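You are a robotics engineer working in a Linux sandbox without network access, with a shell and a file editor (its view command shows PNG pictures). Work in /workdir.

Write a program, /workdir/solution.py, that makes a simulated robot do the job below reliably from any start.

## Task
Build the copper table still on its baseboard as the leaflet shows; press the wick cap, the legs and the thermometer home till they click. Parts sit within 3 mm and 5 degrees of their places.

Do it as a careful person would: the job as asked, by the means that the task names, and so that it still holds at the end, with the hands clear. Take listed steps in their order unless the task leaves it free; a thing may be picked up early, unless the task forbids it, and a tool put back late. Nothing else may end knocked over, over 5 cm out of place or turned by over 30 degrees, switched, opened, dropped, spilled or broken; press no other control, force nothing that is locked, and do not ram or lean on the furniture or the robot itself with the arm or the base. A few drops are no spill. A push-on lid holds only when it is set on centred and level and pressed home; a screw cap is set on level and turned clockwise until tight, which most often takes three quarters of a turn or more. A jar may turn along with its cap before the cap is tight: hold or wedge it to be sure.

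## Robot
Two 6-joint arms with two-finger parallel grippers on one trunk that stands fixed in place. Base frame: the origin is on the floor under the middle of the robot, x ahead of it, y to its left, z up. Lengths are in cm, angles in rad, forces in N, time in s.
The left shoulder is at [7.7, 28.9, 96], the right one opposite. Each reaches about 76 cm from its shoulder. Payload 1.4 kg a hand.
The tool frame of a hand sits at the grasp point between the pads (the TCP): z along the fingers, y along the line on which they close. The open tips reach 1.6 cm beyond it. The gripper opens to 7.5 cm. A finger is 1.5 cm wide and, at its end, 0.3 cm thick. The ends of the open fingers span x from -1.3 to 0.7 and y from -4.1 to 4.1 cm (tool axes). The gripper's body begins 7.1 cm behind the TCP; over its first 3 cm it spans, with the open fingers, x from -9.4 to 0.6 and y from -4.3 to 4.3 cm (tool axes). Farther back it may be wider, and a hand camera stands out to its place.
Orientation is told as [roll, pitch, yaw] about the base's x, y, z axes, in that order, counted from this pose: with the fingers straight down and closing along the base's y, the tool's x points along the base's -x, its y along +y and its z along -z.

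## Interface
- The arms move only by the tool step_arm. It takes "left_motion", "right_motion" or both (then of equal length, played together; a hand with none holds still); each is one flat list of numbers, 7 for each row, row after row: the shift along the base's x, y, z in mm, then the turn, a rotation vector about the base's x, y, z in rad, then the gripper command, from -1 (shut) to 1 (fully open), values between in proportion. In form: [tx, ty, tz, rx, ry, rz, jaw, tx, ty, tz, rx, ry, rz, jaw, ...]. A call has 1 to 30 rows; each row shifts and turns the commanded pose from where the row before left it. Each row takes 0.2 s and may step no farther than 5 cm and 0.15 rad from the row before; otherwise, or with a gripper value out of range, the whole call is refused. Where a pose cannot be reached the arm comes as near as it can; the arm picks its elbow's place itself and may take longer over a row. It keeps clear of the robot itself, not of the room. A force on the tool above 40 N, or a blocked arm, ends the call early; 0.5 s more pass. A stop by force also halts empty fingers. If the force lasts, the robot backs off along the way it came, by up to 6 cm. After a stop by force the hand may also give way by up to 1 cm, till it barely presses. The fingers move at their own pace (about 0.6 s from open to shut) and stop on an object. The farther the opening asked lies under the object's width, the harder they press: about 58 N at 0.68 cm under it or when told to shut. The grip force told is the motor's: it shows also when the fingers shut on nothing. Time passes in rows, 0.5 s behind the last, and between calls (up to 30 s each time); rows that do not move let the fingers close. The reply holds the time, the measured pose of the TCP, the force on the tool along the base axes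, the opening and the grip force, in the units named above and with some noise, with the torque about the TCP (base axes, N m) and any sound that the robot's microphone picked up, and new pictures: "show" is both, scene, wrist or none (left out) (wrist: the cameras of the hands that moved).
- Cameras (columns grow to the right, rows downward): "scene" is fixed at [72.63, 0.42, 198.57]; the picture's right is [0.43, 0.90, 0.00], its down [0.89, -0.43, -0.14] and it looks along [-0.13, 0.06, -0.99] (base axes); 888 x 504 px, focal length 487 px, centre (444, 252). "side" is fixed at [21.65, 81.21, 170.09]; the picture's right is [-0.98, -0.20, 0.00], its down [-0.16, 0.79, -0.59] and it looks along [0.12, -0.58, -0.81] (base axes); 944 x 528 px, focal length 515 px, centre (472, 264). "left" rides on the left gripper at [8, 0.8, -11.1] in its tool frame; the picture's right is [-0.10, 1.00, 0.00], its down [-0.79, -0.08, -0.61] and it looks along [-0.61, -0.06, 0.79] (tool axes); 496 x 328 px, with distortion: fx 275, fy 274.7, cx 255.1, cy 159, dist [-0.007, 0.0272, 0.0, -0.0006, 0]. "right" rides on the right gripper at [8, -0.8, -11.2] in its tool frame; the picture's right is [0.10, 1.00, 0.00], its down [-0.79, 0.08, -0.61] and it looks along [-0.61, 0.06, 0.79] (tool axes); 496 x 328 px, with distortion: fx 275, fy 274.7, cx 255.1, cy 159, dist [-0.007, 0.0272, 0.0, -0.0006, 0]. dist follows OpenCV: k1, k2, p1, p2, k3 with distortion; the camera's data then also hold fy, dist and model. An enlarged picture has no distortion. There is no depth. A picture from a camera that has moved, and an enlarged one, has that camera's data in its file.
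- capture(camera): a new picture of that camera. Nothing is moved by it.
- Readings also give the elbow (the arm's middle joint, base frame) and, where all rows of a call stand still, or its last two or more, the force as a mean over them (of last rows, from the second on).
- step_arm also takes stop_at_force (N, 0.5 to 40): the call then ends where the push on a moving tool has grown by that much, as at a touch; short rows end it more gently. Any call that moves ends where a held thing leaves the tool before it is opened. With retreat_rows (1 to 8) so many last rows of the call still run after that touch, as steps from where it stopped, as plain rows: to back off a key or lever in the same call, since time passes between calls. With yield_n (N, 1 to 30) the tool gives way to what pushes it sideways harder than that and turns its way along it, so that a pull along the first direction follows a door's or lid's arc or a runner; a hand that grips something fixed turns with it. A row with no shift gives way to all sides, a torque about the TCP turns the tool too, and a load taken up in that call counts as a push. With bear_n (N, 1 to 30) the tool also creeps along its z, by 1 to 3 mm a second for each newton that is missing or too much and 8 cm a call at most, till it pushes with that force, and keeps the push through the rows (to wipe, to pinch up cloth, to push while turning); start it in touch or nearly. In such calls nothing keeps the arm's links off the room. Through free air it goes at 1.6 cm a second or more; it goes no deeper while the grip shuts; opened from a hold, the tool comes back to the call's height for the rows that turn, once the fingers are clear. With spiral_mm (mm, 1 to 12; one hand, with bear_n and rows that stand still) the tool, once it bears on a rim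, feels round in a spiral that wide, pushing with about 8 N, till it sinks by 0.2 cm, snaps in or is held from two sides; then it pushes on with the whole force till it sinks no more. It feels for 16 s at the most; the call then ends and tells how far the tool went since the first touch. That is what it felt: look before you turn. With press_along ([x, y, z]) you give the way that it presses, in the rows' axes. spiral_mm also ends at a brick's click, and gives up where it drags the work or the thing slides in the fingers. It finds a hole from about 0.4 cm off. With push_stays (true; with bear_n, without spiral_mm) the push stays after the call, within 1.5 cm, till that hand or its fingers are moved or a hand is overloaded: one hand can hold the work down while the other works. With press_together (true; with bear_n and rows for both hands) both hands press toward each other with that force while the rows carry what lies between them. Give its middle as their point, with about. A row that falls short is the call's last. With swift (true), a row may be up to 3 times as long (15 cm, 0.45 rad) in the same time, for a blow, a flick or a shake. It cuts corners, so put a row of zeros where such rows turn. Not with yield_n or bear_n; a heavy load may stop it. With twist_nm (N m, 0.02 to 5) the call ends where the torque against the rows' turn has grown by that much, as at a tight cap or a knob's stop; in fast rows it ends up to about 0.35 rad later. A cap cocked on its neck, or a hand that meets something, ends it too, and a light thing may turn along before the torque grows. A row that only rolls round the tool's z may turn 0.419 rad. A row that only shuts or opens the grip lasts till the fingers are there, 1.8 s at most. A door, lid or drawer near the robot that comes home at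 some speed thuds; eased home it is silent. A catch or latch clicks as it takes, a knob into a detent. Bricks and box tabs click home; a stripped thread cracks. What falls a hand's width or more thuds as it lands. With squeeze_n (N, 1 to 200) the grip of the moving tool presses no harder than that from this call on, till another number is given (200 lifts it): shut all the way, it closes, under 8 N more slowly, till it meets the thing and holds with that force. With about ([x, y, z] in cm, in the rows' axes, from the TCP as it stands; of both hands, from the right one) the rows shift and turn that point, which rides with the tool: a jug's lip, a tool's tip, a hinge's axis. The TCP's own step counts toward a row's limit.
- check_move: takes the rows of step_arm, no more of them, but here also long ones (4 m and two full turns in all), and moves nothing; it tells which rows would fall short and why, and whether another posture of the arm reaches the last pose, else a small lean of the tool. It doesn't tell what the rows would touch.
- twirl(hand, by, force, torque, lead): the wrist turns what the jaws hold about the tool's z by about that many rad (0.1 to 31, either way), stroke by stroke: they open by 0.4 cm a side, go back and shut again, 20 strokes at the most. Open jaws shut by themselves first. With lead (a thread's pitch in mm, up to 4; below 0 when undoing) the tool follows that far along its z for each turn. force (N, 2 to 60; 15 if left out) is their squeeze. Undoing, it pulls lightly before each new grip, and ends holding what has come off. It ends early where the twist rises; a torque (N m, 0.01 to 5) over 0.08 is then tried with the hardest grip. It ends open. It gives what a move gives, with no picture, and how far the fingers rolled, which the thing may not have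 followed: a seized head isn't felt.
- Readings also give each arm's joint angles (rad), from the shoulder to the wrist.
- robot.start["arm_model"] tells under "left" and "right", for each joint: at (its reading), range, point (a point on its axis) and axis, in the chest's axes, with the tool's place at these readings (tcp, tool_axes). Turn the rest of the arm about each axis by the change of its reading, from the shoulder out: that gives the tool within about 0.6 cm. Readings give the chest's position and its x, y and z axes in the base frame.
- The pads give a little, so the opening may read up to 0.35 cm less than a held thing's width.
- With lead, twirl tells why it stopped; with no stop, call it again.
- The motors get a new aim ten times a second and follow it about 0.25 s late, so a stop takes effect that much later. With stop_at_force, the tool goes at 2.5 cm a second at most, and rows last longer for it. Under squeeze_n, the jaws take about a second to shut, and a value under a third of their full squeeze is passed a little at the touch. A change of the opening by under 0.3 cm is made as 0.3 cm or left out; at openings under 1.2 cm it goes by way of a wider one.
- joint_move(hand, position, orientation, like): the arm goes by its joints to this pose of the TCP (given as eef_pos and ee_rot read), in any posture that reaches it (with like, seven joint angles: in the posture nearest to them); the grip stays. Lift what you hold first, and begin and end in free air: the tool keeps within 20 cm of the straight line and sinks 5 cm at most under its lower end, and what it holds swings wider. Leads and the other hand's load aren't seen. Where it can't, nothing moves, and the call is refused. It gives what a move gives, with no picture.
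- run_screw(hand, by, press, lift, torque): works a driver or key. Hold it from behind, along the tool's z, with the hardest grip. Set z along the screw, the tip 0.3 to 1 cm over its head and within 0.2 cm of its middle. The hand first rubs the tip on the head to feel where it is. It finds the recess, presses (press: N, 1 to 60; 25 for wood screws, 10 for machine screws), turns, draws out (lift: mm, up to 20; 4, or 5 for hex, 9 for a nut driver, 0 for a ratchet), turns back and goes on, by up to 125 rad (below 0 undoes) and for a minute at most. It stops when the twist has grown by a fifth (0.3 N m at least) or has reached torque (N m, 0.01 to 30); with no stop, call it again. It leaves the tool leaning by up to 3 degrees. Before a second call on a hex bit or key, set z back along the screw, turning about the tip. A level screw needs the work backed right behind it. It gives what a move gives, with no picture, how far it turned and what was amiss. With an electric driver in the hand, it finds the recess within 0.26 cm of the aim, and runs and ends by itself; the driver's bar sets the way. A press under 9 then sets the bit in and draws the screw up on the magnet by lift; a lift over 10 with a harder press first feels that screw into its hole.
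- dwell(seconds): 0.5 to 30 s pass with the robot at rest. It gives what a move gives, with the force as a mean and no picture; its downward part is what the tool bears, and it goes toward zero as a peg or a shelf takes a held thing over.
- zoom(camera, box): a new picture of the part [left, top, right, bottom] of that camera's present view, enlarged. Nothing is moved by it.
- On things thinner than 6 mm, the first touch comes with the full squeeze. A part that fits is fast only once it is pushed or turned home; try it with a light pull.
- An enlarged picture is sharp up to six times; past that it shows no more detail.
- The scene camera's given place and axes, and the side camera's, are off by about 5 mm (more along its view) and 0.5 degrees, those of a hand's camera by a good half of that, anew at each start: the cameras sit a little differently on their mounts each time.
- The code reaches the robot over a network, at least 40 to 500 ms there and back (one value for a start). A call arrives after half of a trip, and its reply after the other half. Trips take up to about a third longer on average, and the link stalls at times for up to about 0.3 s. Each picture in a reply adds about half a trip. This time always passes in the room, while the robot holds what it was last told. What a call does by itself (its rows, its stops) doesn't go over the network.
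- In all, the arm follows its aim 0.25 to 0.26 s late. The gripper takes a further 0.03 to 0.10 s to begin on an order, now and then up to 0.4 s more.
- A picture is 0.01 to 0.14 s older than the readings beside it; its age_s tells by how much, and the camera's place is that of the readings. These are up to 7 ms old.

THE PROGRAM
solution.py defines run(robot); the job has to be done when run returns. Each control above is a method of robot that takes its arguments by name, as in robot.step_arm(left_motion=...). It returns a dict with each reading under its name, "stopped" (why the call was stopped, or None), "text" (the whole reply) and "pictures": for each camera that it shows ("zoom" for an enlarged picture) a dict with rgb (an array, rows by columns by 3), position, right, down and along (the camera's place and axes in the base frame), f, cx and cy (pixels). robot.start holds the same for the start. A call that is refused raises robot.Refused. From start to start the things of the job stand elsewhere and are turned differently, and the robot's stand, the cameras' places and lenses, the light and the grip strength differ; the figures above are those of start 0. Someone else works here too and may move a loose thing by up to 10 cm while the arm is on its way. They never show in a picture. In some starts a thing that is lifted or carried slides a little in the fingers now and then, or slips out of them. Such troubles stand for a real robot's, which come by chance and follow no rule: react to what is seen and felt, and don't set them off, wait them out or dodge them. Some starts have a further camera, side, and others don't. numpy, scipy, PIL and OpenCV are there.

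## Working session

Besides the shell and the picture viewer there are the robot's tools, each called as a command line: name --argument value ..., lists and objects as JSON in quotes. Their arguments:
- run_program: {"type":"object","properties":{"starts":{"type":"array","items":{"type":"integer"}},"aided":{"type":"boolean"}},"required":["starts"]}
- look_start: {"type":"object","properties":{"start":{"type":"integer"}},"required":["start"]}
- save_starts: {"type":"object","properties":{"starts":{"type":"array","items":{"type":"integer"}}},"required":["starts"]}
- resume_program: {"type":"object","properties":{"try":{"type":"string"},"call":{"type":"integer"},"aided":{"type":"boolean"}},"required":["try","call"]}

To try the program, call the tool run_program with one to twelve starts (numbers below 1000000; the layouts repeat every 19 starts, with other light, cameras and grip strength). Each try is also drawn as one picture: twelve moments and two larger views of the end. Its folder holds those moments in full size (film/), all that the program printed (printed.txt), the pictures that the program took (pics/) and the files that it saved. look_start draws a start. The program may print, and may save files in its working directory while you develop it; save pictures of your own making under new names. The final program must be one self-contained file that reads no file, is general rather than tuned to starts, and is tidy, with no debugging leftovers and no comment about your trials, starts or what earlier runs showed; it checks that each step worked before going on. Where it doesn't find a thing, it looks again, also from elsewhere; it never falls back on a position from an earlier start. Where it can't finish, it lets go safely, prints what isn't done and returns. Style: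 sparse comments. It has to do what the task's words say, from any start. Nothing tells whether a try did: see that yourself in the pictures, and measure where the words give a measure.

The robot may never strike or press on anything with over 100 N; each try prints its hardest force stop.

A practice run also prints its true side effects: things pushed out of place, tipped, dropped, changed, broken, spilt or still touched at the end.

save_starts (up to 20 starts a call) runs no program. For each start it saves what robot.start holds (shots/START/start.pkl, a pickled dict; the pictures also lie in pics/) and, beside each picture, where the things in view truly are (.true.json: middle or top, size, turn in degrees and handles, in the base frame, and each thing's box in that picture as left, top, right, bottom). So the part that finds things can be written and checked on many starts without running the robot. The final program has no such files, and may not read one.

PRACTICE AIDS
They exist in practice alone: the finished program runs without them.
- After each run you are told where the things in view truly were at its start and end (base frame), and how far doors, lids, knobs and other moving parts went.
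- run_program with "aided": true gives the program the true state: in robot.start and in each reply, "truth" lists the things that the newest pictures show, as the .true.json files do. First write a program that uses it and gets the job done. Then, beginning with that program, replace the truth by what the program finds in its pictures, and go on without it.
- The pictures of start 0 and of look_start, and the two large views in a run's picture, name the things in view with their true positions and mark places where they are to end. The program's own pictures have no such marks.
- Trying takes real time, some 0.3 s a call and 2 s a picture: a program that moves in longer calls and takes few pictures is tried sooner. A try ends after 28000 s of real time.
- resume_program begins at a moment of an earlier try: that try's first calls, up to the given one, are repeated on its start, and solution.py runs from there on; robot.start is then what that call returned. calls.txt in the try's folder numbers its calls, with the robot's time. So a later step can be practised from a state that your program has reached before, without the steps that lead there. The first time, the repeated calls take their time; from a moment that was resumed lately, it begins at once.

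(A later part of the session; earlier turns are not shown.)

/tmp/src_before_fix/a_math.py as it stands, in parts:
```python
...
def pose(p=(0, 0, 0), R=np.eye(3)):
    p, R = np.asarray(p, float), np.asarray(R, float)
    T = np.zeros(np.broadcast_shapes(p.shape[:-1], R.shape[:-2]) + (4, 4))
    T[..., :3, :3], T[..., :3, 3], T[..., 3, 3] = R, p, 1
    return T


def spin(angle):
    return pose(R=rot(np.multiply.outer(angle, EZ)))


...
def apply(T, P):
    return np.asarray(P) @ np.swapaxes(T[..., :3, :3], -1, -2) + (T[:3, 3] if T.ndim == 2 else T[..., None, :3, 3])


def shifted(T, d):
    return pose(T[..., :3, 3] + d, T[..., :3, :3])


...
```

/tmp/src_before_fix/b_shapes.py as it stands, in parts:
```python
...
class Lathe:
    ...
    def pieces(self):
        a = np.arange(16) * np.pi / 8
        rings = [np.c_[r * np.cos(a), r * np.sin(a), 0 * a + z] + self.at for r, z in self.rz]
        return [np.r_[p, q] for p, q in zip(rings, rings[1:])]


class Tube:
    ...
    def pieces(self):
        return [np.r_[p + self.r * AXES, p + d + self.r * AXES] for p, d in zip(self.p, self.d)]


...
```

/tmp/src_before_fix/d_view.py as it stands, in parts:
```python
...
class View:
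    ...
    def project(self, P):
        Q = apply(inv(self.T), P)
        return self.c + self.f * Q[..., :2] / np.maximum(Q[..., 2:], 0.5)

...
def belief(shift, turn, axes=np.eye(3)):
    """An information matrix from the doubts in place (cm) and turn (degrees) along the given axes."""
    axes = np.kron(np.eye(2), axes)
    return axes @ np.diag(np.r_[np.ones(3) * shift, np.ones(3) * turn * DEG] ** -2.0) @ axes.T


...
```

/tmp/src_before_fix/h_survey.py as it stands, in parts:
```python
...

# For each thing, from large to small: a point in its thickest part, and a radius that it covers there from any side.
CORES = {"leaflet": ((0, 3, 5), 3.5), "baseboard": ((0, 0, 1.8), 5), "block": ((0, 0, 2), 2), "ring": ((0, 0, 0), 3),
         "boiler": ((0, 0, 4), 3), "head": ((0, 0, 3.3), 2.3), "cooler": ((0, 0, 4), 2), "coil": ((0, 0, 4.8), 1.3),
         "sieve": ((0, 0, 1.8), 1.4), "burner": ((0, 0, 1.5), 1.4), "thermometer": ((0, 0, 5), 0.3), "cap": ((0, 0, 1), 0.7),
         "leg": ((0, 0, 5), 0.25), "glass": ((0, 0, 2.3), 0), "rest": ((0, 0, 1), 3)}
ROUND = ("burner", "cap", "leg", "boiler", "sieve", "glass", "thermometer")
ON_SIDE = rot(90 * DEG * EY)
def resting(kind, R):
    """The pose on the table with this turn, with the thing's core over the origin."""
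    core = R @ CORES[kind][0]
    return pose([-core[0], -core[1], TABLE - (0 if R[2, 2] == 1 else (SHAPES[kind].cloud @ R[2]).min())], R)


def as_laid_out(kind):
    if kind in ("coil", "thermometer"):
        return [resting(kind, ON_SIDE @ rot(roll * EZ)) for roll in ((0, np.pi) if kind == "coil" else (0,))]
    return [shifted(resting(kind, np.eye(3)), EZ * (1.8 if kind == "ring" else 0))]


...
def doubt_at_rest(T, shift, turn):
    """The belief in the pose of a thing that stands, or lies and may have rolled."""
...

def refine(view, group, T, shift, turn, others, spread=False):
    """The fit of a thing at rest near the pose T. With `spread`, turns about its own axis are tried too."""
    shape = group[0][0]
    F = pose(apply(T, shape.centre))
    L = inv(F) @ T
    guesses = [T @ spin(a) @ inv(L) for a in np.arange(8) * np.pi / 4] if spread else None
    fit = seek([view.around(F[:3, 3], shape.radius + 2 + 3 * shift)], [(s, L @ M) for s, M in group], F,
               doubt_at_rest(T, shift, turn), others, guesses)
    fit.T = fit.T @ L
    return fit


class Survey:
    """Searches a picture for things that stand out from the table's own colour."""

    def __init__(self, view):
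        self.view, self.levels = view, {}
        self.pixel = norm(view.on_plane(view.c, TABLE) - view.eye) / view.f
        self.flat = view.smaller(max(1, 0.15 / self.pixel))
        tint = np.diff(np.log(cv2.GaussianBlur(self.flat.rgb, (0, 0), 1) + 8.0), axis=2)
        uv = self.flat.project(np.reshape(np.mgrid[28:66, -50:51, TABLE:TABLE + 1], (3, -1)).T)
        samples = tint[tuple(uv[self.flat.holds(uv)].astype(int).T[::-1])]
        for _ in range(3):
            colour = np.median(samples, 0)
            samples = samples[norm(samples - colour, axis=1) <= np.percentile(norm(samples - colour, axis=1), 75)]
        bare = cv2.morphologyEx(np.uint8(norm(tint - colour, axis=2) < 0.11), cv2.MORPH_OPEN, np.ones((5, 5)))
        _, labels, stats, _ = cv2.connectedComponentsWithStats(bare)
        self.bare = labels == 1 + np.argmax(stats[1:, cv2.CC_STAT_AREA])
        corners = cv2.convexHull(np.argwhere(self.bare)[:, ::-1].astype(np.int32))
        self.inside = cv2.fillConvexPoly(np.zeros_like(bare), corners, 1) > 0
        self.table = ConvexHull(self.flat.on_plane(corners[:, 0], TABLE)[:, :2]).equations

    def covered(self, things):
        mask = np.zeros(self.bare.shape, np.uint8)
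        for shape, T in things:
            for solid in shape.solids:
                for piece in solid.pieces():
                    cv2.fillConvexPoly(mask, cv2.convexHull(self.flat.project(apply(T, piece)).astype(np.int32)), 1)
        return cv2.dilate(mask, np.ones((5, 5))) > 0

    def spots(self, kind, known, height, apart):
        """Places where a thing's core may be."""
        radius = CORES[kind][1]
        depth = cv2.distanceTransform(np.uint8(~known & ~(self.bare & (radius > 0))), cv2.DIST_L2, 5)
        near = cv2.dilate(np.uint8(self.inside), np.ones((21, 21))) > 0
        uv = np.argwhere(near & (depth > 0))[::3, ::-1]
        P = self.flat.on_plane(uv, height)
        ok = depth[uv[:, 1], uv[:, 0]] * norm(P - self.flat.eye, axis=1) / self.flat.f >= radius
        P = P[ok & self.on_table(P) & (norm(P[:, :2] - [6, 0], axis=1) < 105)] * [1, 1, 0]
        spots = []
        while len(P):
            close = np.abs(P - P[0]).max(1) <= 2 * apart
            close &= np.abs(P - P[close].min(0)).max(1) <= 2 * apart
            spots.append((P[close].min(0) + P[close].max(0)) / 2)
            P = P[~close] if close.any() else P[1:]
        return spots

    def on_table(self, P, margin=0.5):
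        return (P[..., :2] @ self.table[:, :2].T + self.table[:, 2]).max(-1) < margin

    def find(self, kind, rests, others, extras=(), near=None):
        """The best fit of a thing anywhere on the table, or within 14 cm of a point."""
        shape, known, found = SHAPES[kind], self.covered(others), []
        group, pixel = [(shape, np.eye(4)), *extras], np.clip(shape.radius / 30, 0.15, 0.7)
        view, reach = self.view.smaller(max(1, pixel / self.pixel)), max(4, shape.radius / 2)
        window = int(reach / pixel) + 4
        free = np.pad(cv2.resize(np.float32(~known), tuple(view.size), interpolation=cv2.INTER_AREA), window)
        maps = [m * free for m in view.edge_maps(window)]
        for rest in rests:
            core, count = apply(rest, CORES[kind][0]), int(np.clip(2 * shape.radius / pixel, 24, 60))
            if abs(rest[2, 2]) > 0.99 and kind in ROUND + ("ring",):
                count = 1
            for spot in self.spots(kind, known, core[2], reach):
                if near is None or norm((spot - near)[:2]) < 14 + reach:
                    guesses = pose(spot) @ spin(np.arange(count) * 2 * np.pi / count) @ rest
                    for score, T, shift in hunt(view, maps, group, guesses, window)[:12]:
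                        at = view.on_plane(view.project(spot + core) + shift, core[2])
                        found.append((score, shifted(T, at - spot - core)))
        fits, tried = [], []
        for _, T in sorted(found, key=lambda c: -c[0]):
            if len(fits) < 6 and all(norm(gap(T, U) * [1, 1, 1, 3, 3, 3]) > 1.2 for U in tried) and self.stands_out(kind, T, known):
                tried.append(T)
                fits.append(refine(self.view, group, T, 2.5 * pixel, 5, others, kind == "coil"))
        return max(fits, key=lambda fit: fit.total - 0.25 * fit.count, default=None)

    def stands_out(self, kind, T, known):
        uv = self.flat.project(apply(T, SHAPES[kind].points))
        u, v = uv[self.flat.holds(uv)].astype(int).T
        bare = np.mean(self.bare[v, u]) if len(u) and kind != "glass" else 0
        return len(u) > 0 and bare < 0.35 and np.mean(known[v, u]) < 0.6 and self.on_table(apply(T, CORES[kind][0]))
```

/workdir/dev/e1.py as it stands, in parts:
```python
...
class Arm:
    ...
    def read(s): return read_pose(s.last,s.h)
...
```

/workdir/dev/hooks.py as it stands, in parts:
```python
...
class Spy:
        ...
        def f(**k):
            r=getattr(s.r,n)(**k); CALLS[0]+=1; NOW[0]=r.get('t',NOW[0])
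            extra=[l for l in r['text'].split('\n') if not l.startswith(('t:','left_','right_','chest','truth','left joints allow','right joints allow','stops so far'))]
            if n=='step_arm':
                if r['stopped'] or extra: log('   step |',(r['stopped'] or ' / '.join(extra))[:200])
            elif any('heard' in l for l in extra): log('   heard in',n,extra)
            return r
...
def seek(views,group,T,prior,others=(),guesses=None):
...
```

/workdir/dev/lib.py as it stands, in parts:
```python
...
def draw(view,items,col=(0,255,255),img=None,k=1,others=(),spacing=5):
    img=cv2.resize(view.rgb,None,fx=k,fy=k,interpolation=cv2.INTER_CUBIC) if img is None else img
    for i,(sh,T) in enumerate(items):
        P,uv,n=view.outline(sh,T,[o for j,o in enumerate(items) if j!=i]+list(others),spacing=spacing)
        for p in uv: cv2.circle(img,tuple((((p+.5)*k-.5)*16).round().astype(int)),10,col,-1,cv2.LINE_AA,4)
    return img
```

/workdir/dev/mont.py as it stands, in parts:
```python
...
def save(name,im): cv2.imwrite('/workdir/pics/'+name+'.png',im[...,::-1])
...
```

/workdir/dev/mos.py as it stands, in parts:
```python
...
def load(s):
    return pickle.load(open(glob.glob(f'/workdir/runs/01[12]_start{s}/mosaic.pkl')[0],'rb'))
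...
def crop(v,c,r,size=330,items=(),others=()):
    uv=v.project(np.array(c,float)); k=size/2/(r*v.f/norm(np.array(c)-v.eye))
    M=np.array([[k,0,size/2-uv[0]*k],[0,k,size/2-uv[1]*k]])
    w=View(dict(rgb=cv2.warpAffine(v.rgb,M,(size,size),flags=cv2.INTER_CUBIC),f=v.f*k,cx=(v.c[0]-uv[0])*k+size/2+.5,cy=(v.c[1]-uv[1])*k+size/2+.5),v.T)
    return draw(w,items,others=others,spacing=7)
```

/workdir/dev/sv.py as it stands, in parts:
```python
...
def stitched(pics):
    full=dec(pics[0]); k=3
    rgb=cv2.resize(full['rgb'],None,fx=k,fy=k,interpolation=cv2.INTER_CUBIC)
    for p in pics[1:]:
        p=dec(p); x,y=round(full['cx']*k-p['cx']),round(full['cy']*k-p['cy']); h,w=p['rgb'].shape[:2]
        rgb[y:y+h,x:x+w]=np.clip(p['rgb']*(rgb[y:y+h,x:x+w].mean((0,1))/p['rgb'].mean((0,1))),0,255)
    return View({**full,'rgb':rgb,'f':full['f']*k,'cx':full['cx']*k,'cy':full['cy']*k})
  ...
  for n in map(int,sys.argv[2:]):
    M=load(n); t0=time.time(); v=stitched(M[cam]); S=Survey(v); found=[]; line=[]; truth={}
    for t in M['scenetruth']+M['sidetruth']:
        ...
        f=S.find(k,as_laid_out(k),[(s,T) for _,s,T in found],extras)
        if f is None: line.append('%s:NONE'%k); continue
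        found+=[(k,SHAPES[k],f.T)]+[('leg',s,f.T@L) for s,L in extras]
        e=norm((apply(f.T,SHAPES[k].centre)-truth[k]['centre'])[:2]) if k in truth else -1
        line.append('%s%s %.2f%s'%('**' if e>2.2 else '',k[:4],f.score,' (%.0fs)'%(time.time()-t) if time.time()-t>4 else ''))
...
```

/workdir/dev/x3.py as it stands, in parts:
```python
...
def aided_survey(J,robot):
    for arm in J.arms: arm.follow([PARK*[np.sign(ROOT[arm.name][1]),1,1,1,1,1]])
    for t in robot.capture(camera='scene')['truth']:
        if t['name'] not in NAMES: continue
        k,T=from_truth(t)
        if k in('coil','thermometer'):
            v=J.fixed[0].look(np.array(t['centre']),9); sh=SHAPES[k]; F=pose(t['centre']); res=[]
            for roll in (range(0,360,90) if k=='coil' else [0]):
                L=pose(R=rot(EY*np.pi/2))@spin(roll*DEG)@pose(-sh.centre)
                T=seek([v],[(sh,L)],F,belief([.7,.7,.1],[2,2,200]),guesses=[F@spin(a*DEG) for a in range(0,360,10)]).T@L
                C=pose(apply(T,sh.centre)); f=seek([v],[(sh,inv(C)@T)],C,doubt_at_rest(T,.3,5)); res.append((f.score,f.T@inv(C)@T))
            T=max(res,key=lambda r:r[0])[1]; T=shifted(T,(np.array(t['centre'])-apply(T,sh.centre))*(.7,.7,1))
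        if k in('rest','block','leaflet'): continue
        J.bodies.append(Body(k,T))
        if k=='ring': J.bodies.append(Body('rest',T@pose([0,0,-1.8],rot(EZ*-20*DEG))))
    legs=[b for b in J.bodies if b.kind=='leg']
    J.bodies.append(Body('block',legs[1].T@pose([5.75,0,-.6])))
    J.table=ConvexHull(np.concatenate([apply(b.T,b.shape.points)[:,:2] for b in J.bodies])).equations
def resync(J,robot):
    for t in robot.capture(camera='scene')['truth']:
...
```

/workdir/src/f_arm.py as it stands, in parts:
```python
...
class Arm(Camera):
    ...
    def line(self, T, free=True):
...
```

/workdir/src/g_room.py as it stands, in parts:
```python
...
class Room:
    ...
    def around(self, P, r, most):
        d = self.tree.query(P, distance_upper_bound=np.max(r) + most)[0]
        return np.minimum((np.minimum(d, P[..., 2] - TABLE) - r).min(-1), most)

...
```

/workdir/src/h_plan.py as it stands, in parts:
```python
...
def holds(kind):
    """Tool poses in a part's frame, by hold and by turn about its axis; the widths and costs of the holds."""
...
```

View /workdir/pics/m.jpg

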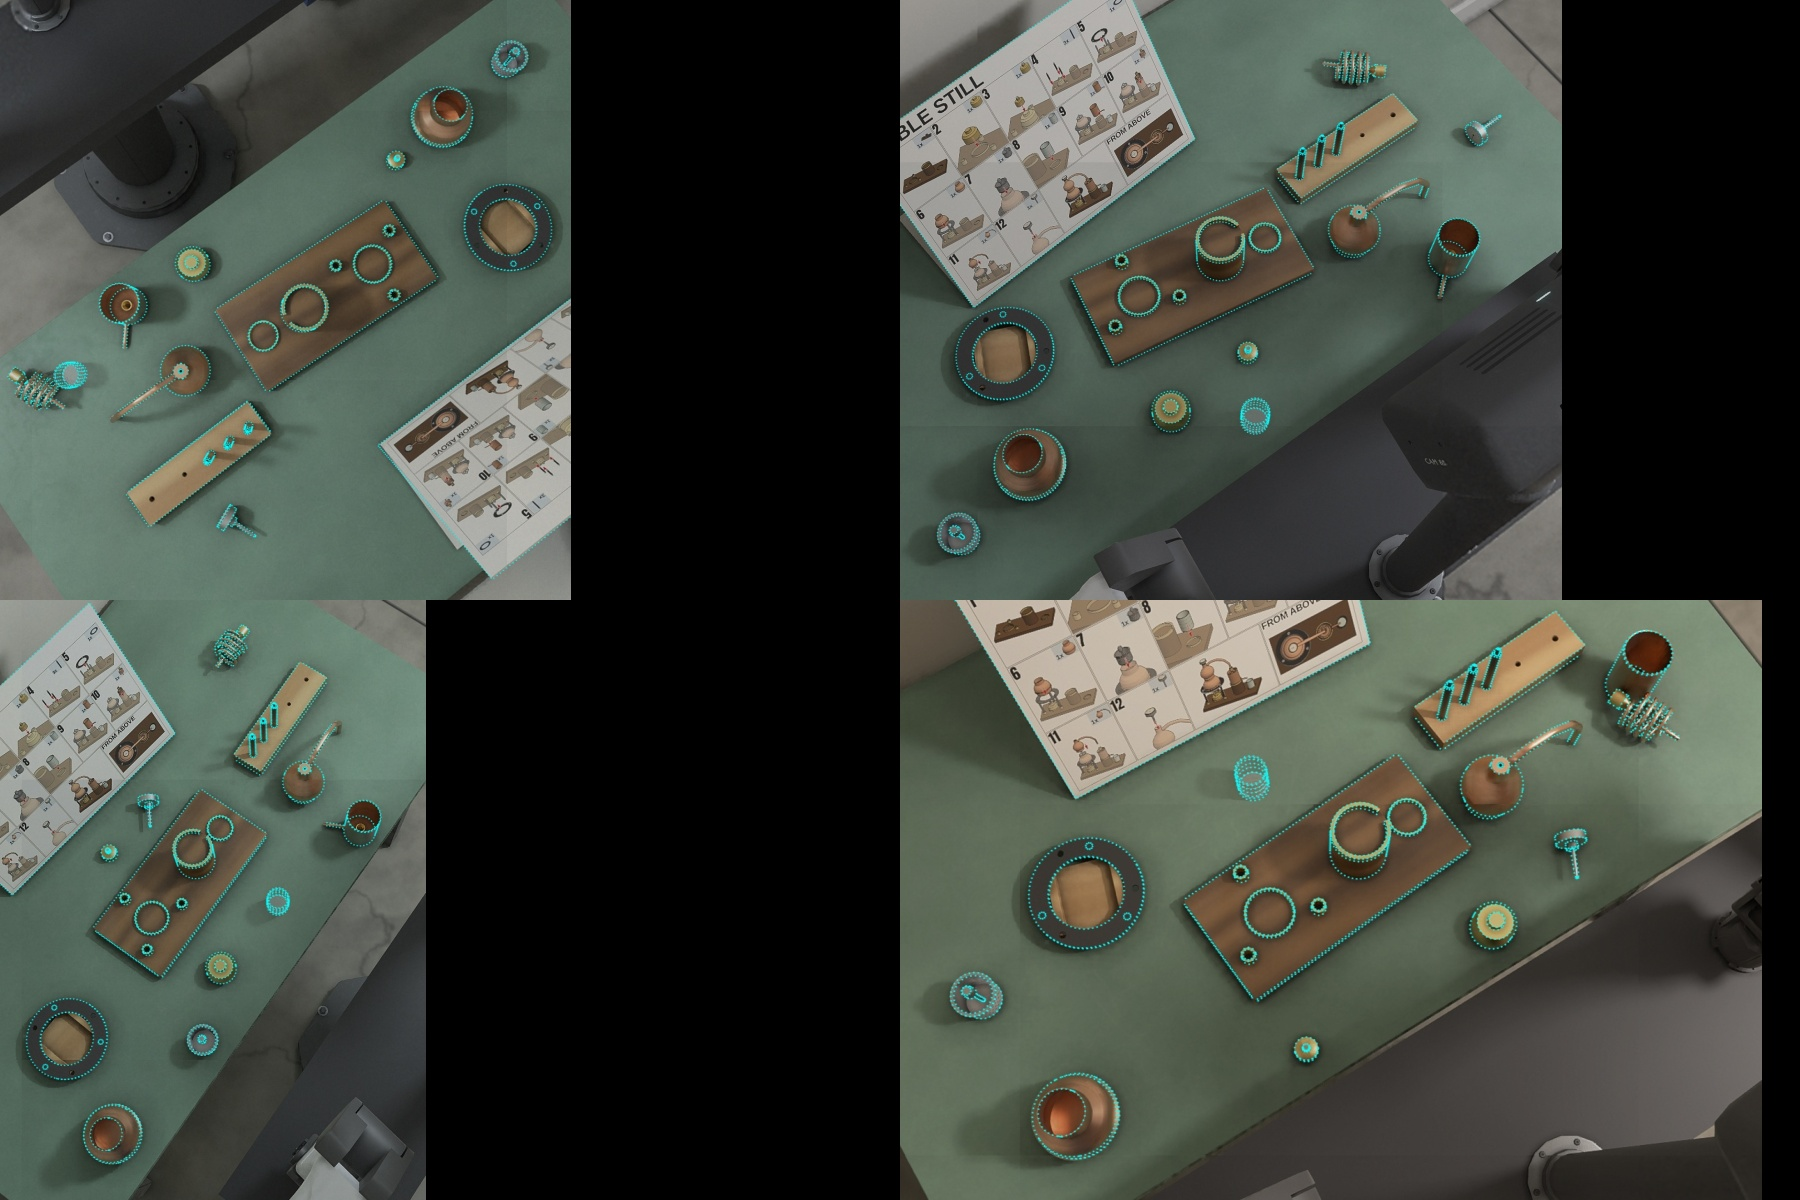

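```bash
cd /workdir; python3 - <<'E'
import cv2,numpy as np,glob
ims=[]
for n in (25,26):
    im=cv2.imread(f'pics/sv_scene{n}.jpg'); k=min(1000/im.shape[1],700/im.shape[0]); im=cv2.resize(im,None,fx=k,fy=k,interpolation=cv2.INTER_AREA)
    o=np.zeros((700,1000,3),np.uint8); o[:im.shape[0],:im.shape[1]]=im; ims.append(o)
cv2.imwrite('pics/m.jpg',np.hstack(ims))
E
cat /tmp/sv_scene.log | tail -n +6
```

```text
(no output)
```

View /workdir/pics/m.jpg

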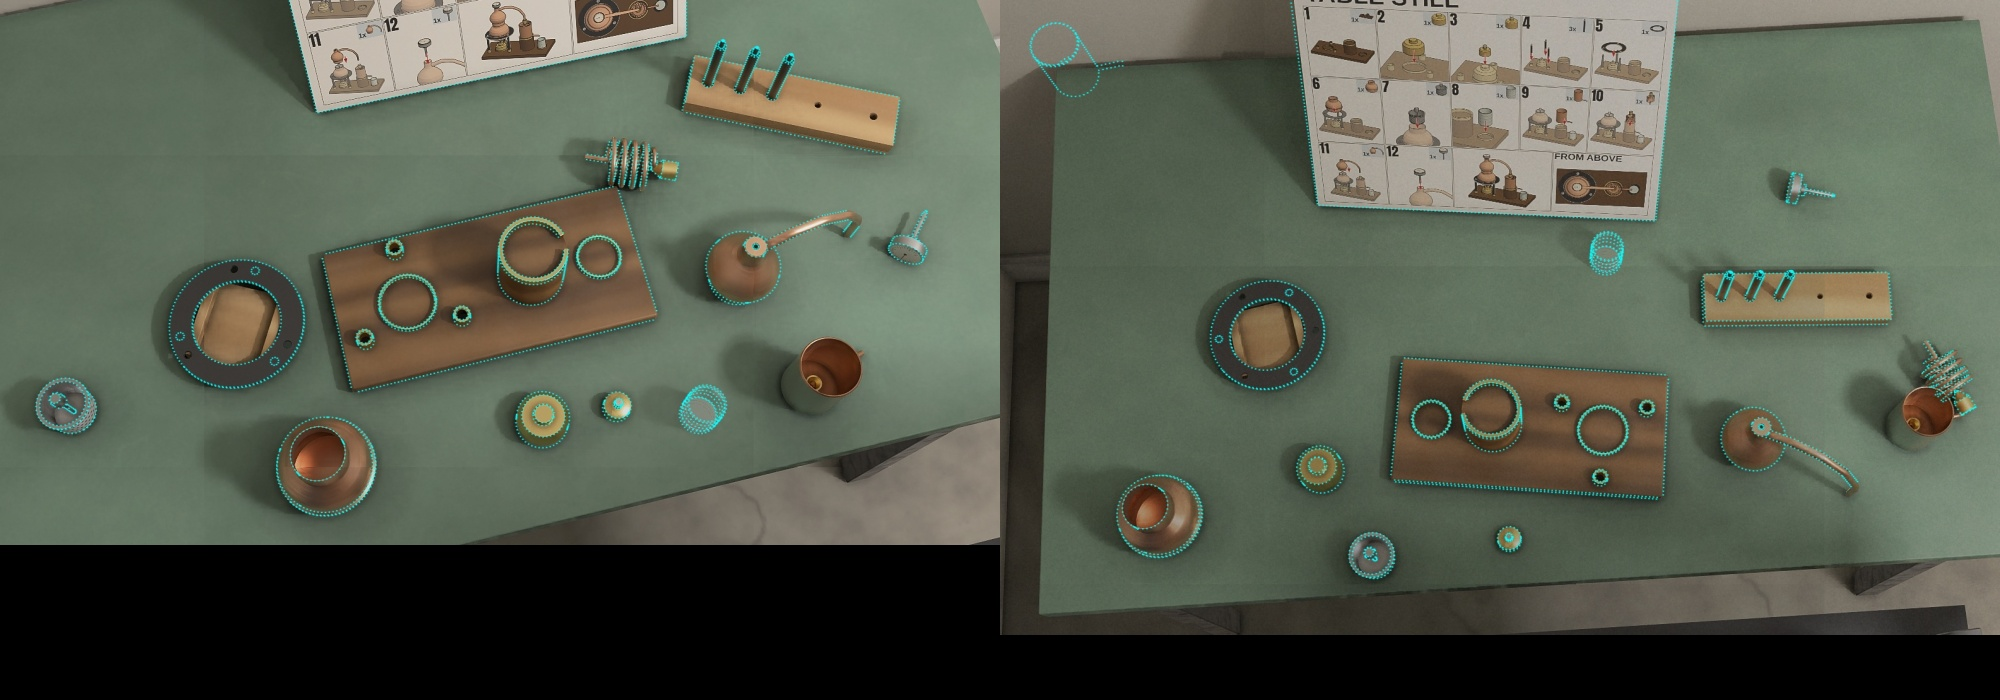

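```bash
cd /workdir; pkill -f dev/sv.py; python3 - <<'E'
p='src/h_survey.py'; s=open(p).read()
s=s.replace('"cooler": ((0, 0, 4), 2)','"cooler": ((0, 0, 7), 1.2)')
s=s.replace('''"ring": ((0, 0, 0), 3),
''','''"ring": ((0, 0, 0), 3),
''')
s=s.replace('''ROUND = (''','''SPANS = {"ring": 120, "rest": 180, "cooler": 360, "coil": 360}
ROUND = (''')
s=s.replace('''    if kind in ("coil", "thermometer"):
        return [resting(kind, ON_SIDE @ rot(roll * EZ)) for roll in ((0, np.pi) if kind == "coil" else (0,))]
''','''    if kind == "coil":
        return [resting(kind, ON_SIDE @ rot(roll * EZ)) for roll in (0, np.pi)]
    if kind == "thermometer":
        return [resting(kind, rot(tilt * DEG * EY)) for tilt in (92, 72)]
''')
a=s.index('def refine('); b=s.index('class Survey')
s=s[:a]+'''def merit(fit):
    return fit.total - 0.25 * fit.count


def refine(view, group, T, shift, turn, others):
    """The fit of a thing at rest near the pose T."""
    shape = group[0][0]
    F = pose(apply(T, shape.centre))
    L = inv(F) @ T
    fit = seek([view.around(F[:3, 3], shape.radius + 2 + 3 * shift)], [(s, L @ M) for s, M in group], F, doubt_at_rest(T, shift, turn), others)
    fit.T = fit.T @ L
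    return fit


def best_spin(views, kind, T, others, span):
    """The fit of a nearly round thing, turned about its own axis by up to half the span either way."""
    shape, prior = SHAPES[kind], belief(0.1, [0.4, 0.4, 4], T[:3, :3])
    views = [view.around(apply(T, shape.centre), shape.radius + 3) for view in views]
    return max((Fit(views, [(shape, np.eye(4))], T @ spin(a * DEG), prior, others, (6, 3)) for a in np.arange(-span / 2, span / 2, 8)), key=merit)


'''+s[b:]
s=s.replace("self.view, self.levels = view, {}","self.view = view")
s=s.replace('''                for piece in solid.pieces():
                    cv2.fillConvexPoly(mask, cv2.convexHull(self.flat.project(apply(T, piece)).astype(np.int32)), 1)''','''                for piece in solid.pieces():
                    if apply(inv(self.flat.T) @ T, piece)[:, 2].min() > 1:
                        cv2.fillConvexPoly(mask, cv2.convexHull(self.flat.project(apply(T, piece)).astype(np.int32)), 1)''')
s=s.replace('''                fits.append(refine(self.view, group, T, 2.5 * pixel, 5, others, kind == "coil"))
        return max(fits, key=lambda fit: fit.total - 0.25 * fit.count, default=None)''','''                fits.append(refine(self.view, group, T, 2.5 * pixel, 5, others))
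        fits = sorted(fits, key=merit)[-3 if kind == "coil" else -1:]
        if kind in SPANS:
            fits = [refine(self.view, group, best_spin([self.view], kind, fit.T, others, SPANS[kind]).T, 0.2, 2, others) for fit in fits]
        return max(fits, key=merit, default=None)''')
s=s.replace("return len(u) > 0 and bare < 0.35 and np.mean(known[v, u]) < 0.6 and self.on_table(apply(T, CORES[kind][0]))",
"return len(u) > 0 and bare < 0.65 and np.mean(known[v, u]) < 0.6 and self.on_table(apply(T, CORES[kind][0]), -1)")
open(p,'w').write(s)
p='dev/sv.py'; s=open(p).read()
s=s.replace("        e=norm((apply","""        if k=='ring':
            g=best_spin([v],'rest',shifted(f.T,-1.8*EZ),[(SHAPES[k],f.T)],180); found.append(('rest',SHAPES['rest'],g.T)); line.append('rest %.2f/%d'%(g.score,g.count))
        if k=='baseboard': off=(apply(f.T,SHAPES[k].centre)-truth[k]['centre'])[:2]
        if k=='leaflet': continue
        e=norm(-off+(apply""").replace("e>2.2","e>1.2")
open(p,'w').write(s)
E
sed -i 's/^    M=load(n); t0/    M=load(n); t0/' dev/sv.py
(python3 dev/sv.py scene 23 25 27 29 31 33 35 37 19 21 > /tmp/sv_a.log 2>&1 &) ; python3 dev/sv.py scene 26 28 30 32 34 36 20 22 > /tmp/sv_b.log 2>&1; cat /tmp/sv_a.log /tmp/sv_b.log
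```

```text
23 71s base 0.77 (5s) bloc 0.70 (12s) rest 0.52/100 ring 0.72 boil 0.54 head 0.65 (4s) cool 0.68 (9s) coil 0.55 (20s) siev 0.66 burn 0.67 **ther 0.24 (7s) **cap 0.16 glas 0.50
25 54s base 0.78 bloc 0.67 (10s) rest 0.46/91 ring 0.65 boil 0.74 head 0.62 cool 0.64 (5s) coil 0.69 (14s) siev 0.79 burn 0.68 ther 0.58 (9s) cap 0.78 glas 0.48
27 66s base 0.81 bloc 0.64 (8s) rest 0.52/56 ring 0.68 boil 0.62 head 0.63 cool 0.66 (10s) coil 0.54 (20s) siev 0.70 burn 0.59 ther 0.47 (12s) cap 0.77 glas 0.52 (4s)
29 55s base 0.73 bloc 0.62 (11s) rest 0.50/120 ring 0.75 boil 0.72 **head 0.48 cool 0.61 (6s) **coil 0.17 (17s) siev 0.71 **burn 0.28 ther 0.48 (6s) cap 0.64 glas 0.29
31 66s base 0.76 bloc 0.56 (8s) rest 0.47/68 ring 0.59 boil 0.60 head 0.67 cool 0.63 (8s) coil 0.61 (19s) siev 0.62 burn 0.67 ther 0.40 (11s) cap 0.75 glas 0.36 (4s)
33 67s base 0.78 (5s) bloc 0.64 (15s) rest 0.49/140 ring 0.78 boil 0.56 head 0.65 **cool 0.67 (6s) **coil 0.23 (18s) siev 0.58 **burn 0.30 ther 0.44 (8s) cap 0.79 glas 0.42
35 55s base 0.66 bloc 0.64 (13s) rest 0.44/94 ring 0.63 boil 0.65 head 0.61 cool 0.54 coil 0.44 (12s) siev 0.73 burn 0.60 ther 0.54 (7s) cap 0.79 glas 0.53 (6s)
37 61s base 0.74 (4s) bloc 0.66 (9s) rest 0.52/96 ring 0.70 boil 0.59 head 0.73 cool 0.59 (9s) coil 0.60 (15s) siev 0.68 burn 0.68 **ther 0.22 (11s) **cap 0.28 glas 0.49
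26 62s base 0.63 bloc 0.55 (10s) rest 0.43/92 ring 0.57 boil 0.61 head 0.58 cool 0.57 (8s) coil 0.54 (18s) siev 0.67 burn 0.56 ther 0.37 (9s) cap 0.73 glas 0.38
28 87s base 0.68 (5s) bloc 0.68 (19s) rest 0.45/81 ring 0.62 boil 0.69 head 0.68 (6s) cool 0.70 (9s) **coil 0.24 (25s) siev 0.77 burn 0.51 ther 0.56 (13s) cap 0.75 glas 0.48
30 62s base 0.71 bloc 0.65 (14s) rest 0.49/77 ring 0.66 boil 0.60 head 0.72 (4s) cool 0.64 (6s) coil 0.71 (14s) siev 0.70 burn 0.66 **ther 0.21 (10s) **cap 0.22 glas 0.56 (6s)
32 58s base 0.71 bloc 0.64 (15s) rest 0.45/89 ring 0.67 boil 0.61 head 0.64 cool 0.67 (5s) coil 0.54 (13s) siev 0.60 burn 0.61 ther 0.52 (8s) cap 0.74 glas 0.24
34 73s base 0.74 bloc 0.69 (9s) rest 0.56/61 ring 0.74 boil 0.68 head 0.70 (5s) cool 0.71 (8s) coil 0.69 (20s) siev 0.71 burn 0.67 ther 0.62 (15s) cap 0.77 glas 0.40
36 61s base 0.69 bloc 0.61 (11s) rest 0.48/81 ring 0.65 boil 0.61 head 0.69 (4s) cool 0.68 (6s) coil 0.72 (17s) siev 0.64 burn 0.76 ther 0.52 (10s) cap 0.88 glas 0.47
20 61s base 0.66 bloc 0.58 (14s) rest 0.49/73 ring 0.57 boil 0.60 head 0.60 cool 0.67 (7s) coil 0.50 (13s) siev 0.67 burn 0.61 ther 0.45 (9s) cap 0.71 glas 0.38
22 62s base 0.72 bloc 0.68 (9s) rest 0.59/77 ring 0.70 boil 0.61 head 0.66 cool 0.68 (7s) coil 0.59 (18s) siev 0.76 burn 0.71 ther 0.39 (10s) cap 0.72 glas 0.44
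```

```bash
cd /workdir; cat > dev/m4.py <<'E'
import cv2,numpy as np,sys
ims=[]
for f in sys.argv[1:]:
    im=cv2.imread(f); k=min(900/im.shape[1],560/im.shape[0]); im=cv2.resize(im,None,fx=k,fy=k,interpolation=cv2.INTER_AREA)
    o=np.zeros((560,900,3),np.uint8); o[:im.shape[0],:im.shape[1]]=im; ims.append(o)
if len(ims)%2: ims.append(0*o)
cv2.imwrite('/workdir/pics/m.jpg',np.vstack([np.hstack(ims[i:i+2]) for i in range(0,len(ims),2)]))
E
python3 dev/m4.py pics/sv_scene{29,33,37,28,30,32}.jpg
```

```text
(no output)
```

View /workdir/pics/m.jpg

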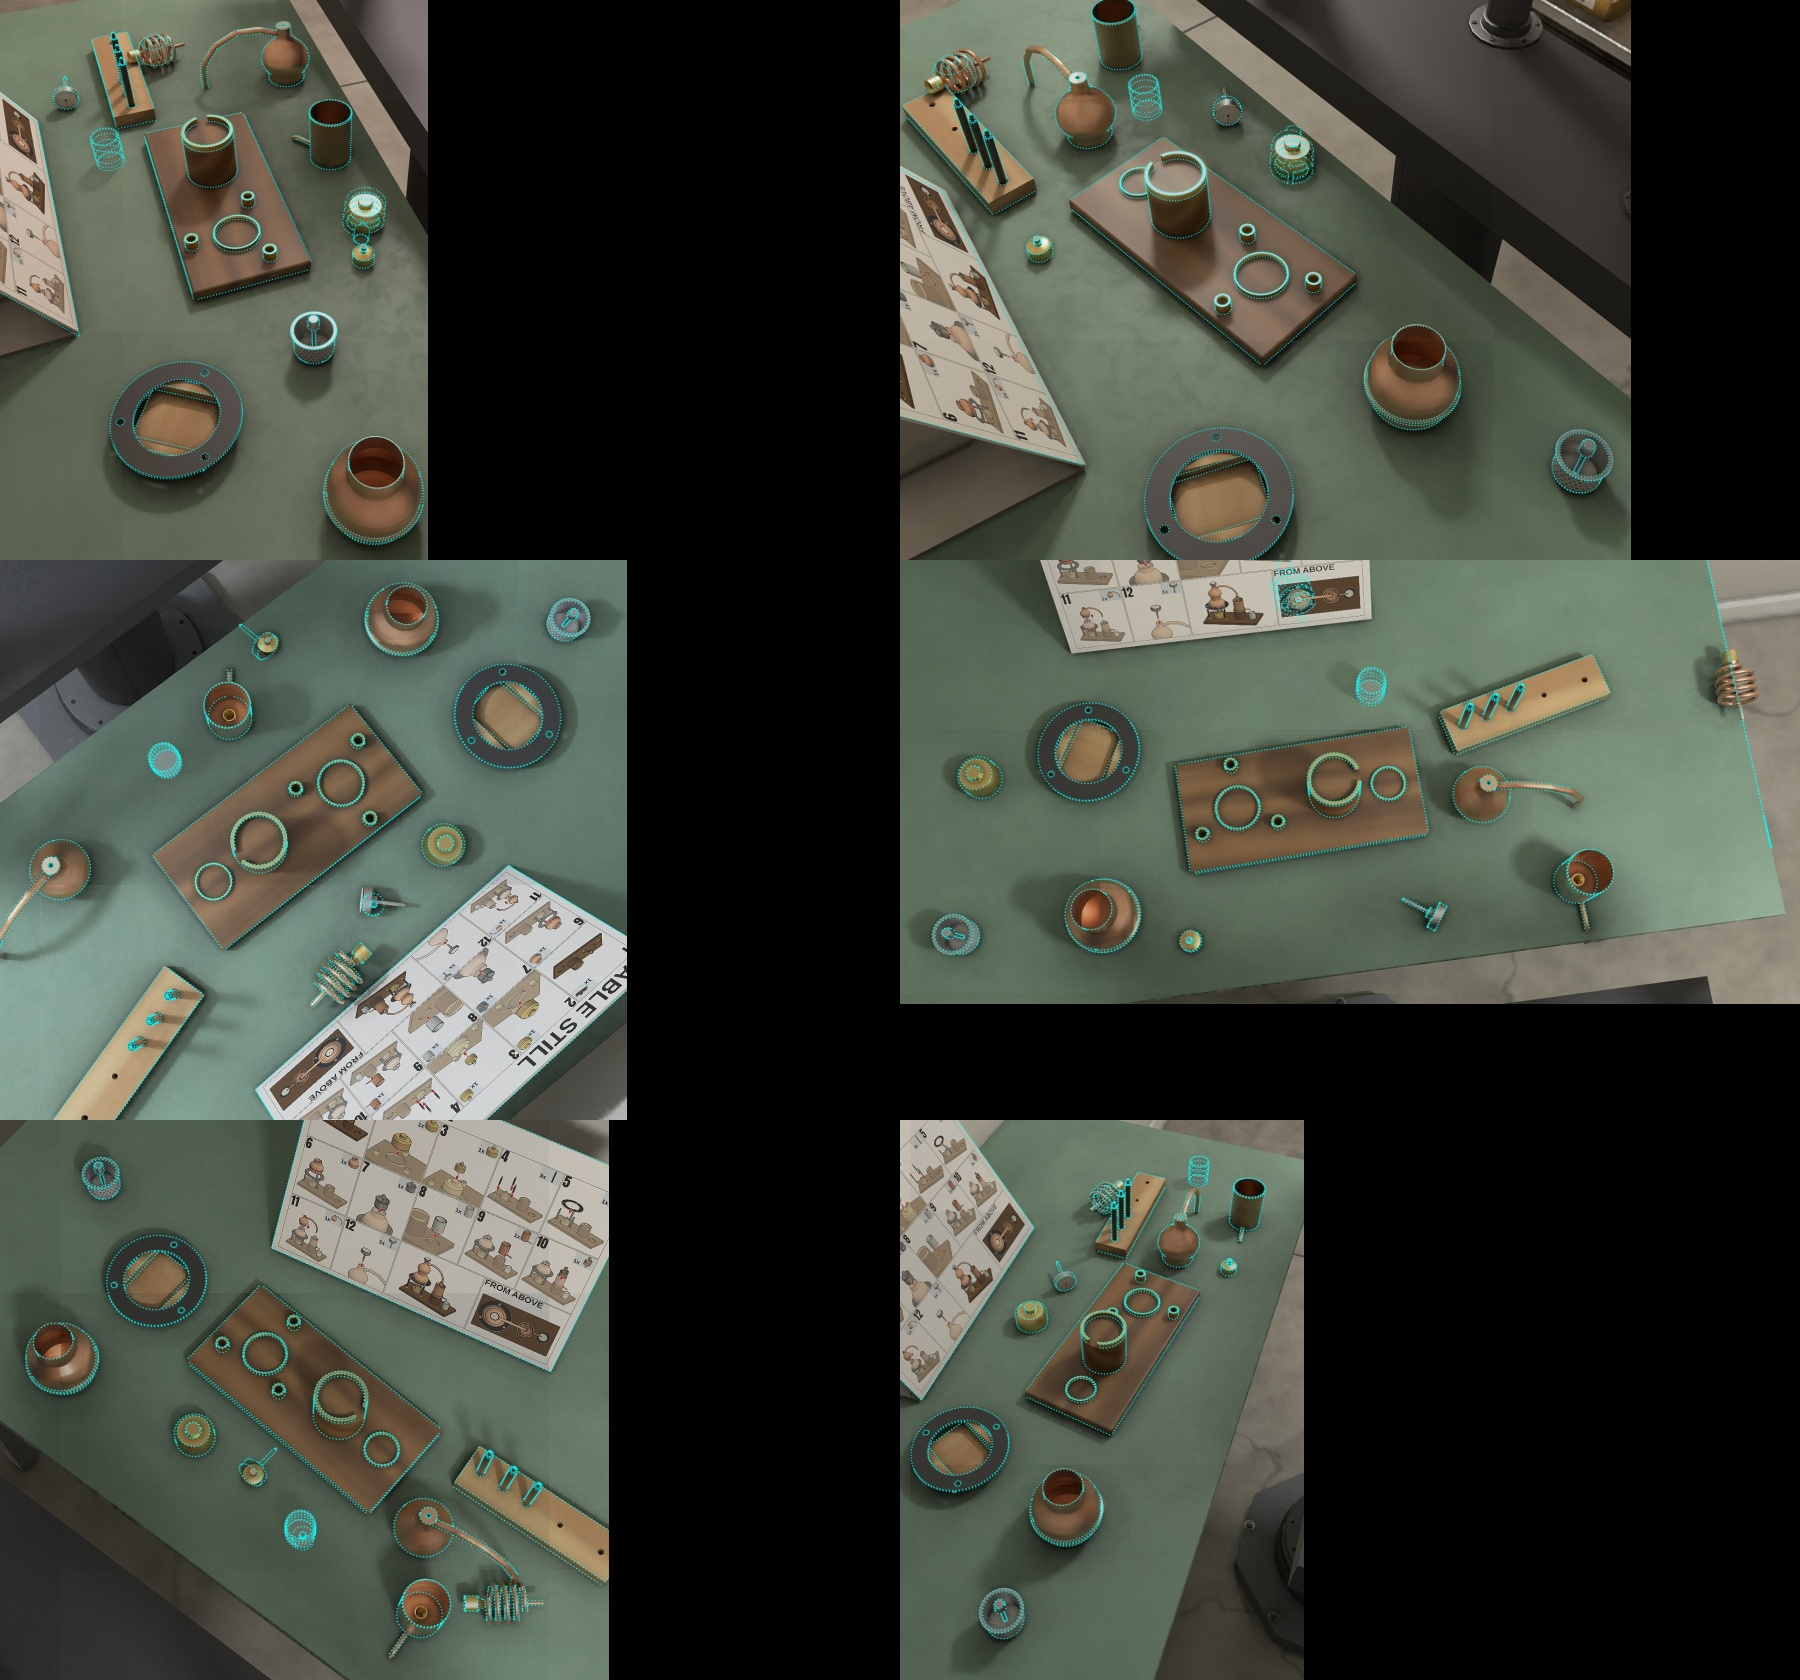

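```bash
cd /workdir; python3 - <<'E'
p='src/h_survey.py'; s=open(p).read()
a=s.index('# For each thing'); b=s.index('SPANS =')
s=s[:a]+'''# For each thing, the plainest first: a point in its thickest part, and a radius that it covers there from any side.
CORES = {"leaflet": ((0, 3, 5), 3.5), "baseboard": ((0, 0, 1.8), 5), "block": ((0, 0, 2), 2), "ring": ((0, 0, 0), 3),
         "boiler": ((0, 0, 4), 3), "head": ((0, 0, 3.3), 2.3), "cooler": ((0, 0, 7), 1.2), "sieve": ((0, 0, 1.8), 1.4),
         "burner": ((0, 0, 1.5), 1.4), "cap": ((0, 0, 1), 0.7), "coil": ((0, 0, 4.8), 0.8), "thermometer": ((0, 0, 5), 0.3),
         "leg": ((0, 0, 5), 0.25), "glass": ((0, 0, 2.3), 0), "rest": ((0, 0, 1), 3)}
'''+s[b:]
a=s.index('    def stands_out')
s=s[:a]+'''    def stands_out(self, kind, T, known):
        P = apply(T, SHAPES[kind].points)
        P = P[self.flat.holds(self.flat.project(P))]
        foot = P[P[:, 2] < P[:, 2].min(initial=np.inf) + 1]
        u, v = self.flat.project(P).astype(int).T
        return (len(P) > 0 and np.mean(self.on_table(foot)) > 0.55 and np.mean(known[v, u]) < 0.6
                and (kind == "glass" or np.mean(self.bare[v, u]) < 0.65))
'''
s=s.replace("P = P[ok & self.on_table(P) & (norm","P = P[ok & self.on_table(P, 1.5) & (norm")
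open(p,'w').write(s)
p='dev/sv.py'; s=open(p).read()
s=s.replace("if f is None:","if f is None or f.score<.22:").replace("        if k=='leaflet': continue\n","        if k=='leaflet': line.append('leaf %.2f%s'%(f.score,'**'*int(norm(f.T[:2,3]-truth[k]['centre'][:2])>13))); continue\n").replace("e>1.2","e>1.6")
open(p,'w').write(s)
E
(python3 dev/sv.py scene 23 29 33 > /tmp/sv_a.log 2>&1 &) ; python3 dev/sv.py scene 28 30 37 > /tmp/sv_b.log 2>&1; sleep 5; cat /tmp/sv_a.log /tmp/sv_b.log
```

```text
Traceback (most recent call last):
  File "/workdir/dev/sv.py", line 25, in <module>
    if k=='leaflet': line.append('leaf %.2f%s'%(f.score,'**'*int(norm(f.T[:2,3]-truth[k]['centre'][:2])>13))); continue
                                                                                ~~~~~^^^
KeyError: 'leaflet'
Traceback (most recent call last):
  File "/workdir/dev/sv.py", line 25, in <module>
    if k=='leaflet': line.append('leaf %.2f%s'%(f.score,'**'*int(norm(f.T[:2,3]-truth[k]['centre'][:2])>13))); continue
                                                                                ~~~~~^^^
KeyError: 'leaflet'
```

```bash
cd /workdir; sed -i "s/int(norm(f.T\[:2,3\]-truth\[k\]\['centre'\]\[:2\])>13)/int(not(60<f.T[0,3]<90 and abs(f.T[1,3])<25))/" dev/sv.py
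python3 dev/sv.py scene 23 29 33 > /tmp/sv_a.log 2>&1 & python3 dev/sv.py scene 28 30 37 > /tmp/sv_b.log 2>&1; wait; cat /tmp/sv_a.log /tmp/sv_b.log
```

```text
23 89s leaf 0.84 base 0.77 (6s) bloc 0.70 (28s) rest 0.52/100 ring 0.72 boil 0.54 head 0.65 (4s) cool 0.68 (10s) siev 0.66 burn 0.67 cap 0.75 coil 0.64 (18s) **ther 0.57 (7s) glas 0.51
29 64s leaf 0.63 base 0.73 bloc 0.62 (14s) rest 0.50/120 ring 0.75 boil 0.72 head 0.48 cool 0.61 (6s) siev 0.70 burn 0.57 cap 0.64 coil 0.44 (17s) ther 0.49 (7s) glas 0.29
33 76s leaf 0.70 base 0.78 (4s) bloc 0.64 (21s) rest 0.49/140 ring 0.78 boil 0.56 head 0.65 (5s) **cool 0.67 (6s) siev 0.59 burn 0.77 cap 0.79 coil 0.68 (20s) ther 0.58 (8s) glas 0.42
21 85s base 0.74 bloc 0.63 (11s) rest 0.50/88 ring 0.66 boil 0.67 head 0.67 (4s) cool 0.65 (10s) coil 0.71 (25s) siev 0.68 burn 0.68 ther 0.58 (18s) cap 0.77 glas 0.47 (6s)
28 114s leaf 0.80** base 0.68 (7s) bloc 0.68 (30s) rest 0.45/81 ring 0.62 boil 0.69 head 0.68 (7s) cool 0.70 (12s) siev 0.77 burn 0.51 cap 0.75 **coil 0.23 (30s) ther 0.55 (14s) glas 0.48
30 95s leaf 0.91 base 0.71 bloc 0.65 (23s) rest 0.49/77 ring 0.66 boil 0.60 head 0.72 cool 0.64 (7s) siev 0.70 burn 0.66 cap 0.79 coil 0.71 (28s) ther 0.45 (15s) glas 0.56 (7s)
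37 89s leaf 0.90 base 0.74 bloc 0.66 (26s) rest 0.52/96 ring 0.70 boil 0.59 head 0.73 (4s) cool 0.59 (9s) siev 0.68 burn 0.68 cap 0.74 coil 0.59 (24s) ther 0.51 (11s) glas 0.49
```

```bash
cd /workdir; cat > dev/t.py <<'E'
__name__='x'; exec(open('/workdir/dev/sv.py').read())
M=load(28); v=stitched(M['scene']); S=Survey(v); found=pickle.load(open('dev/sv_scene28.pkl','rb'))
im=draw(v,[(SHAPES[k],T) for k,T in found]); a=cv2.resize(im,(1000,567),interpolation=cv2.INTER_AREA)
b=cv2.resize(np.dstack([S.bare*200,S.inside*100,S.inside*0]).astype(np.uint8),(1000,567))
M=load(23); v=stitched(M['scene']); found=dict(pickle.load(open('dev/sv_scene23.pkl','rb')))
c=np.hstack([crop(v,apply(found[k],SHAPES[k].centre),8,400,[(SHAPES[k],found[k])]) for k in('thermometer','coil','cooler','ring','head')])
save('m',np.vstack([np.hstack([a,b]),c]))
E
python3 dev/t.py
```

```text
(no output)
```

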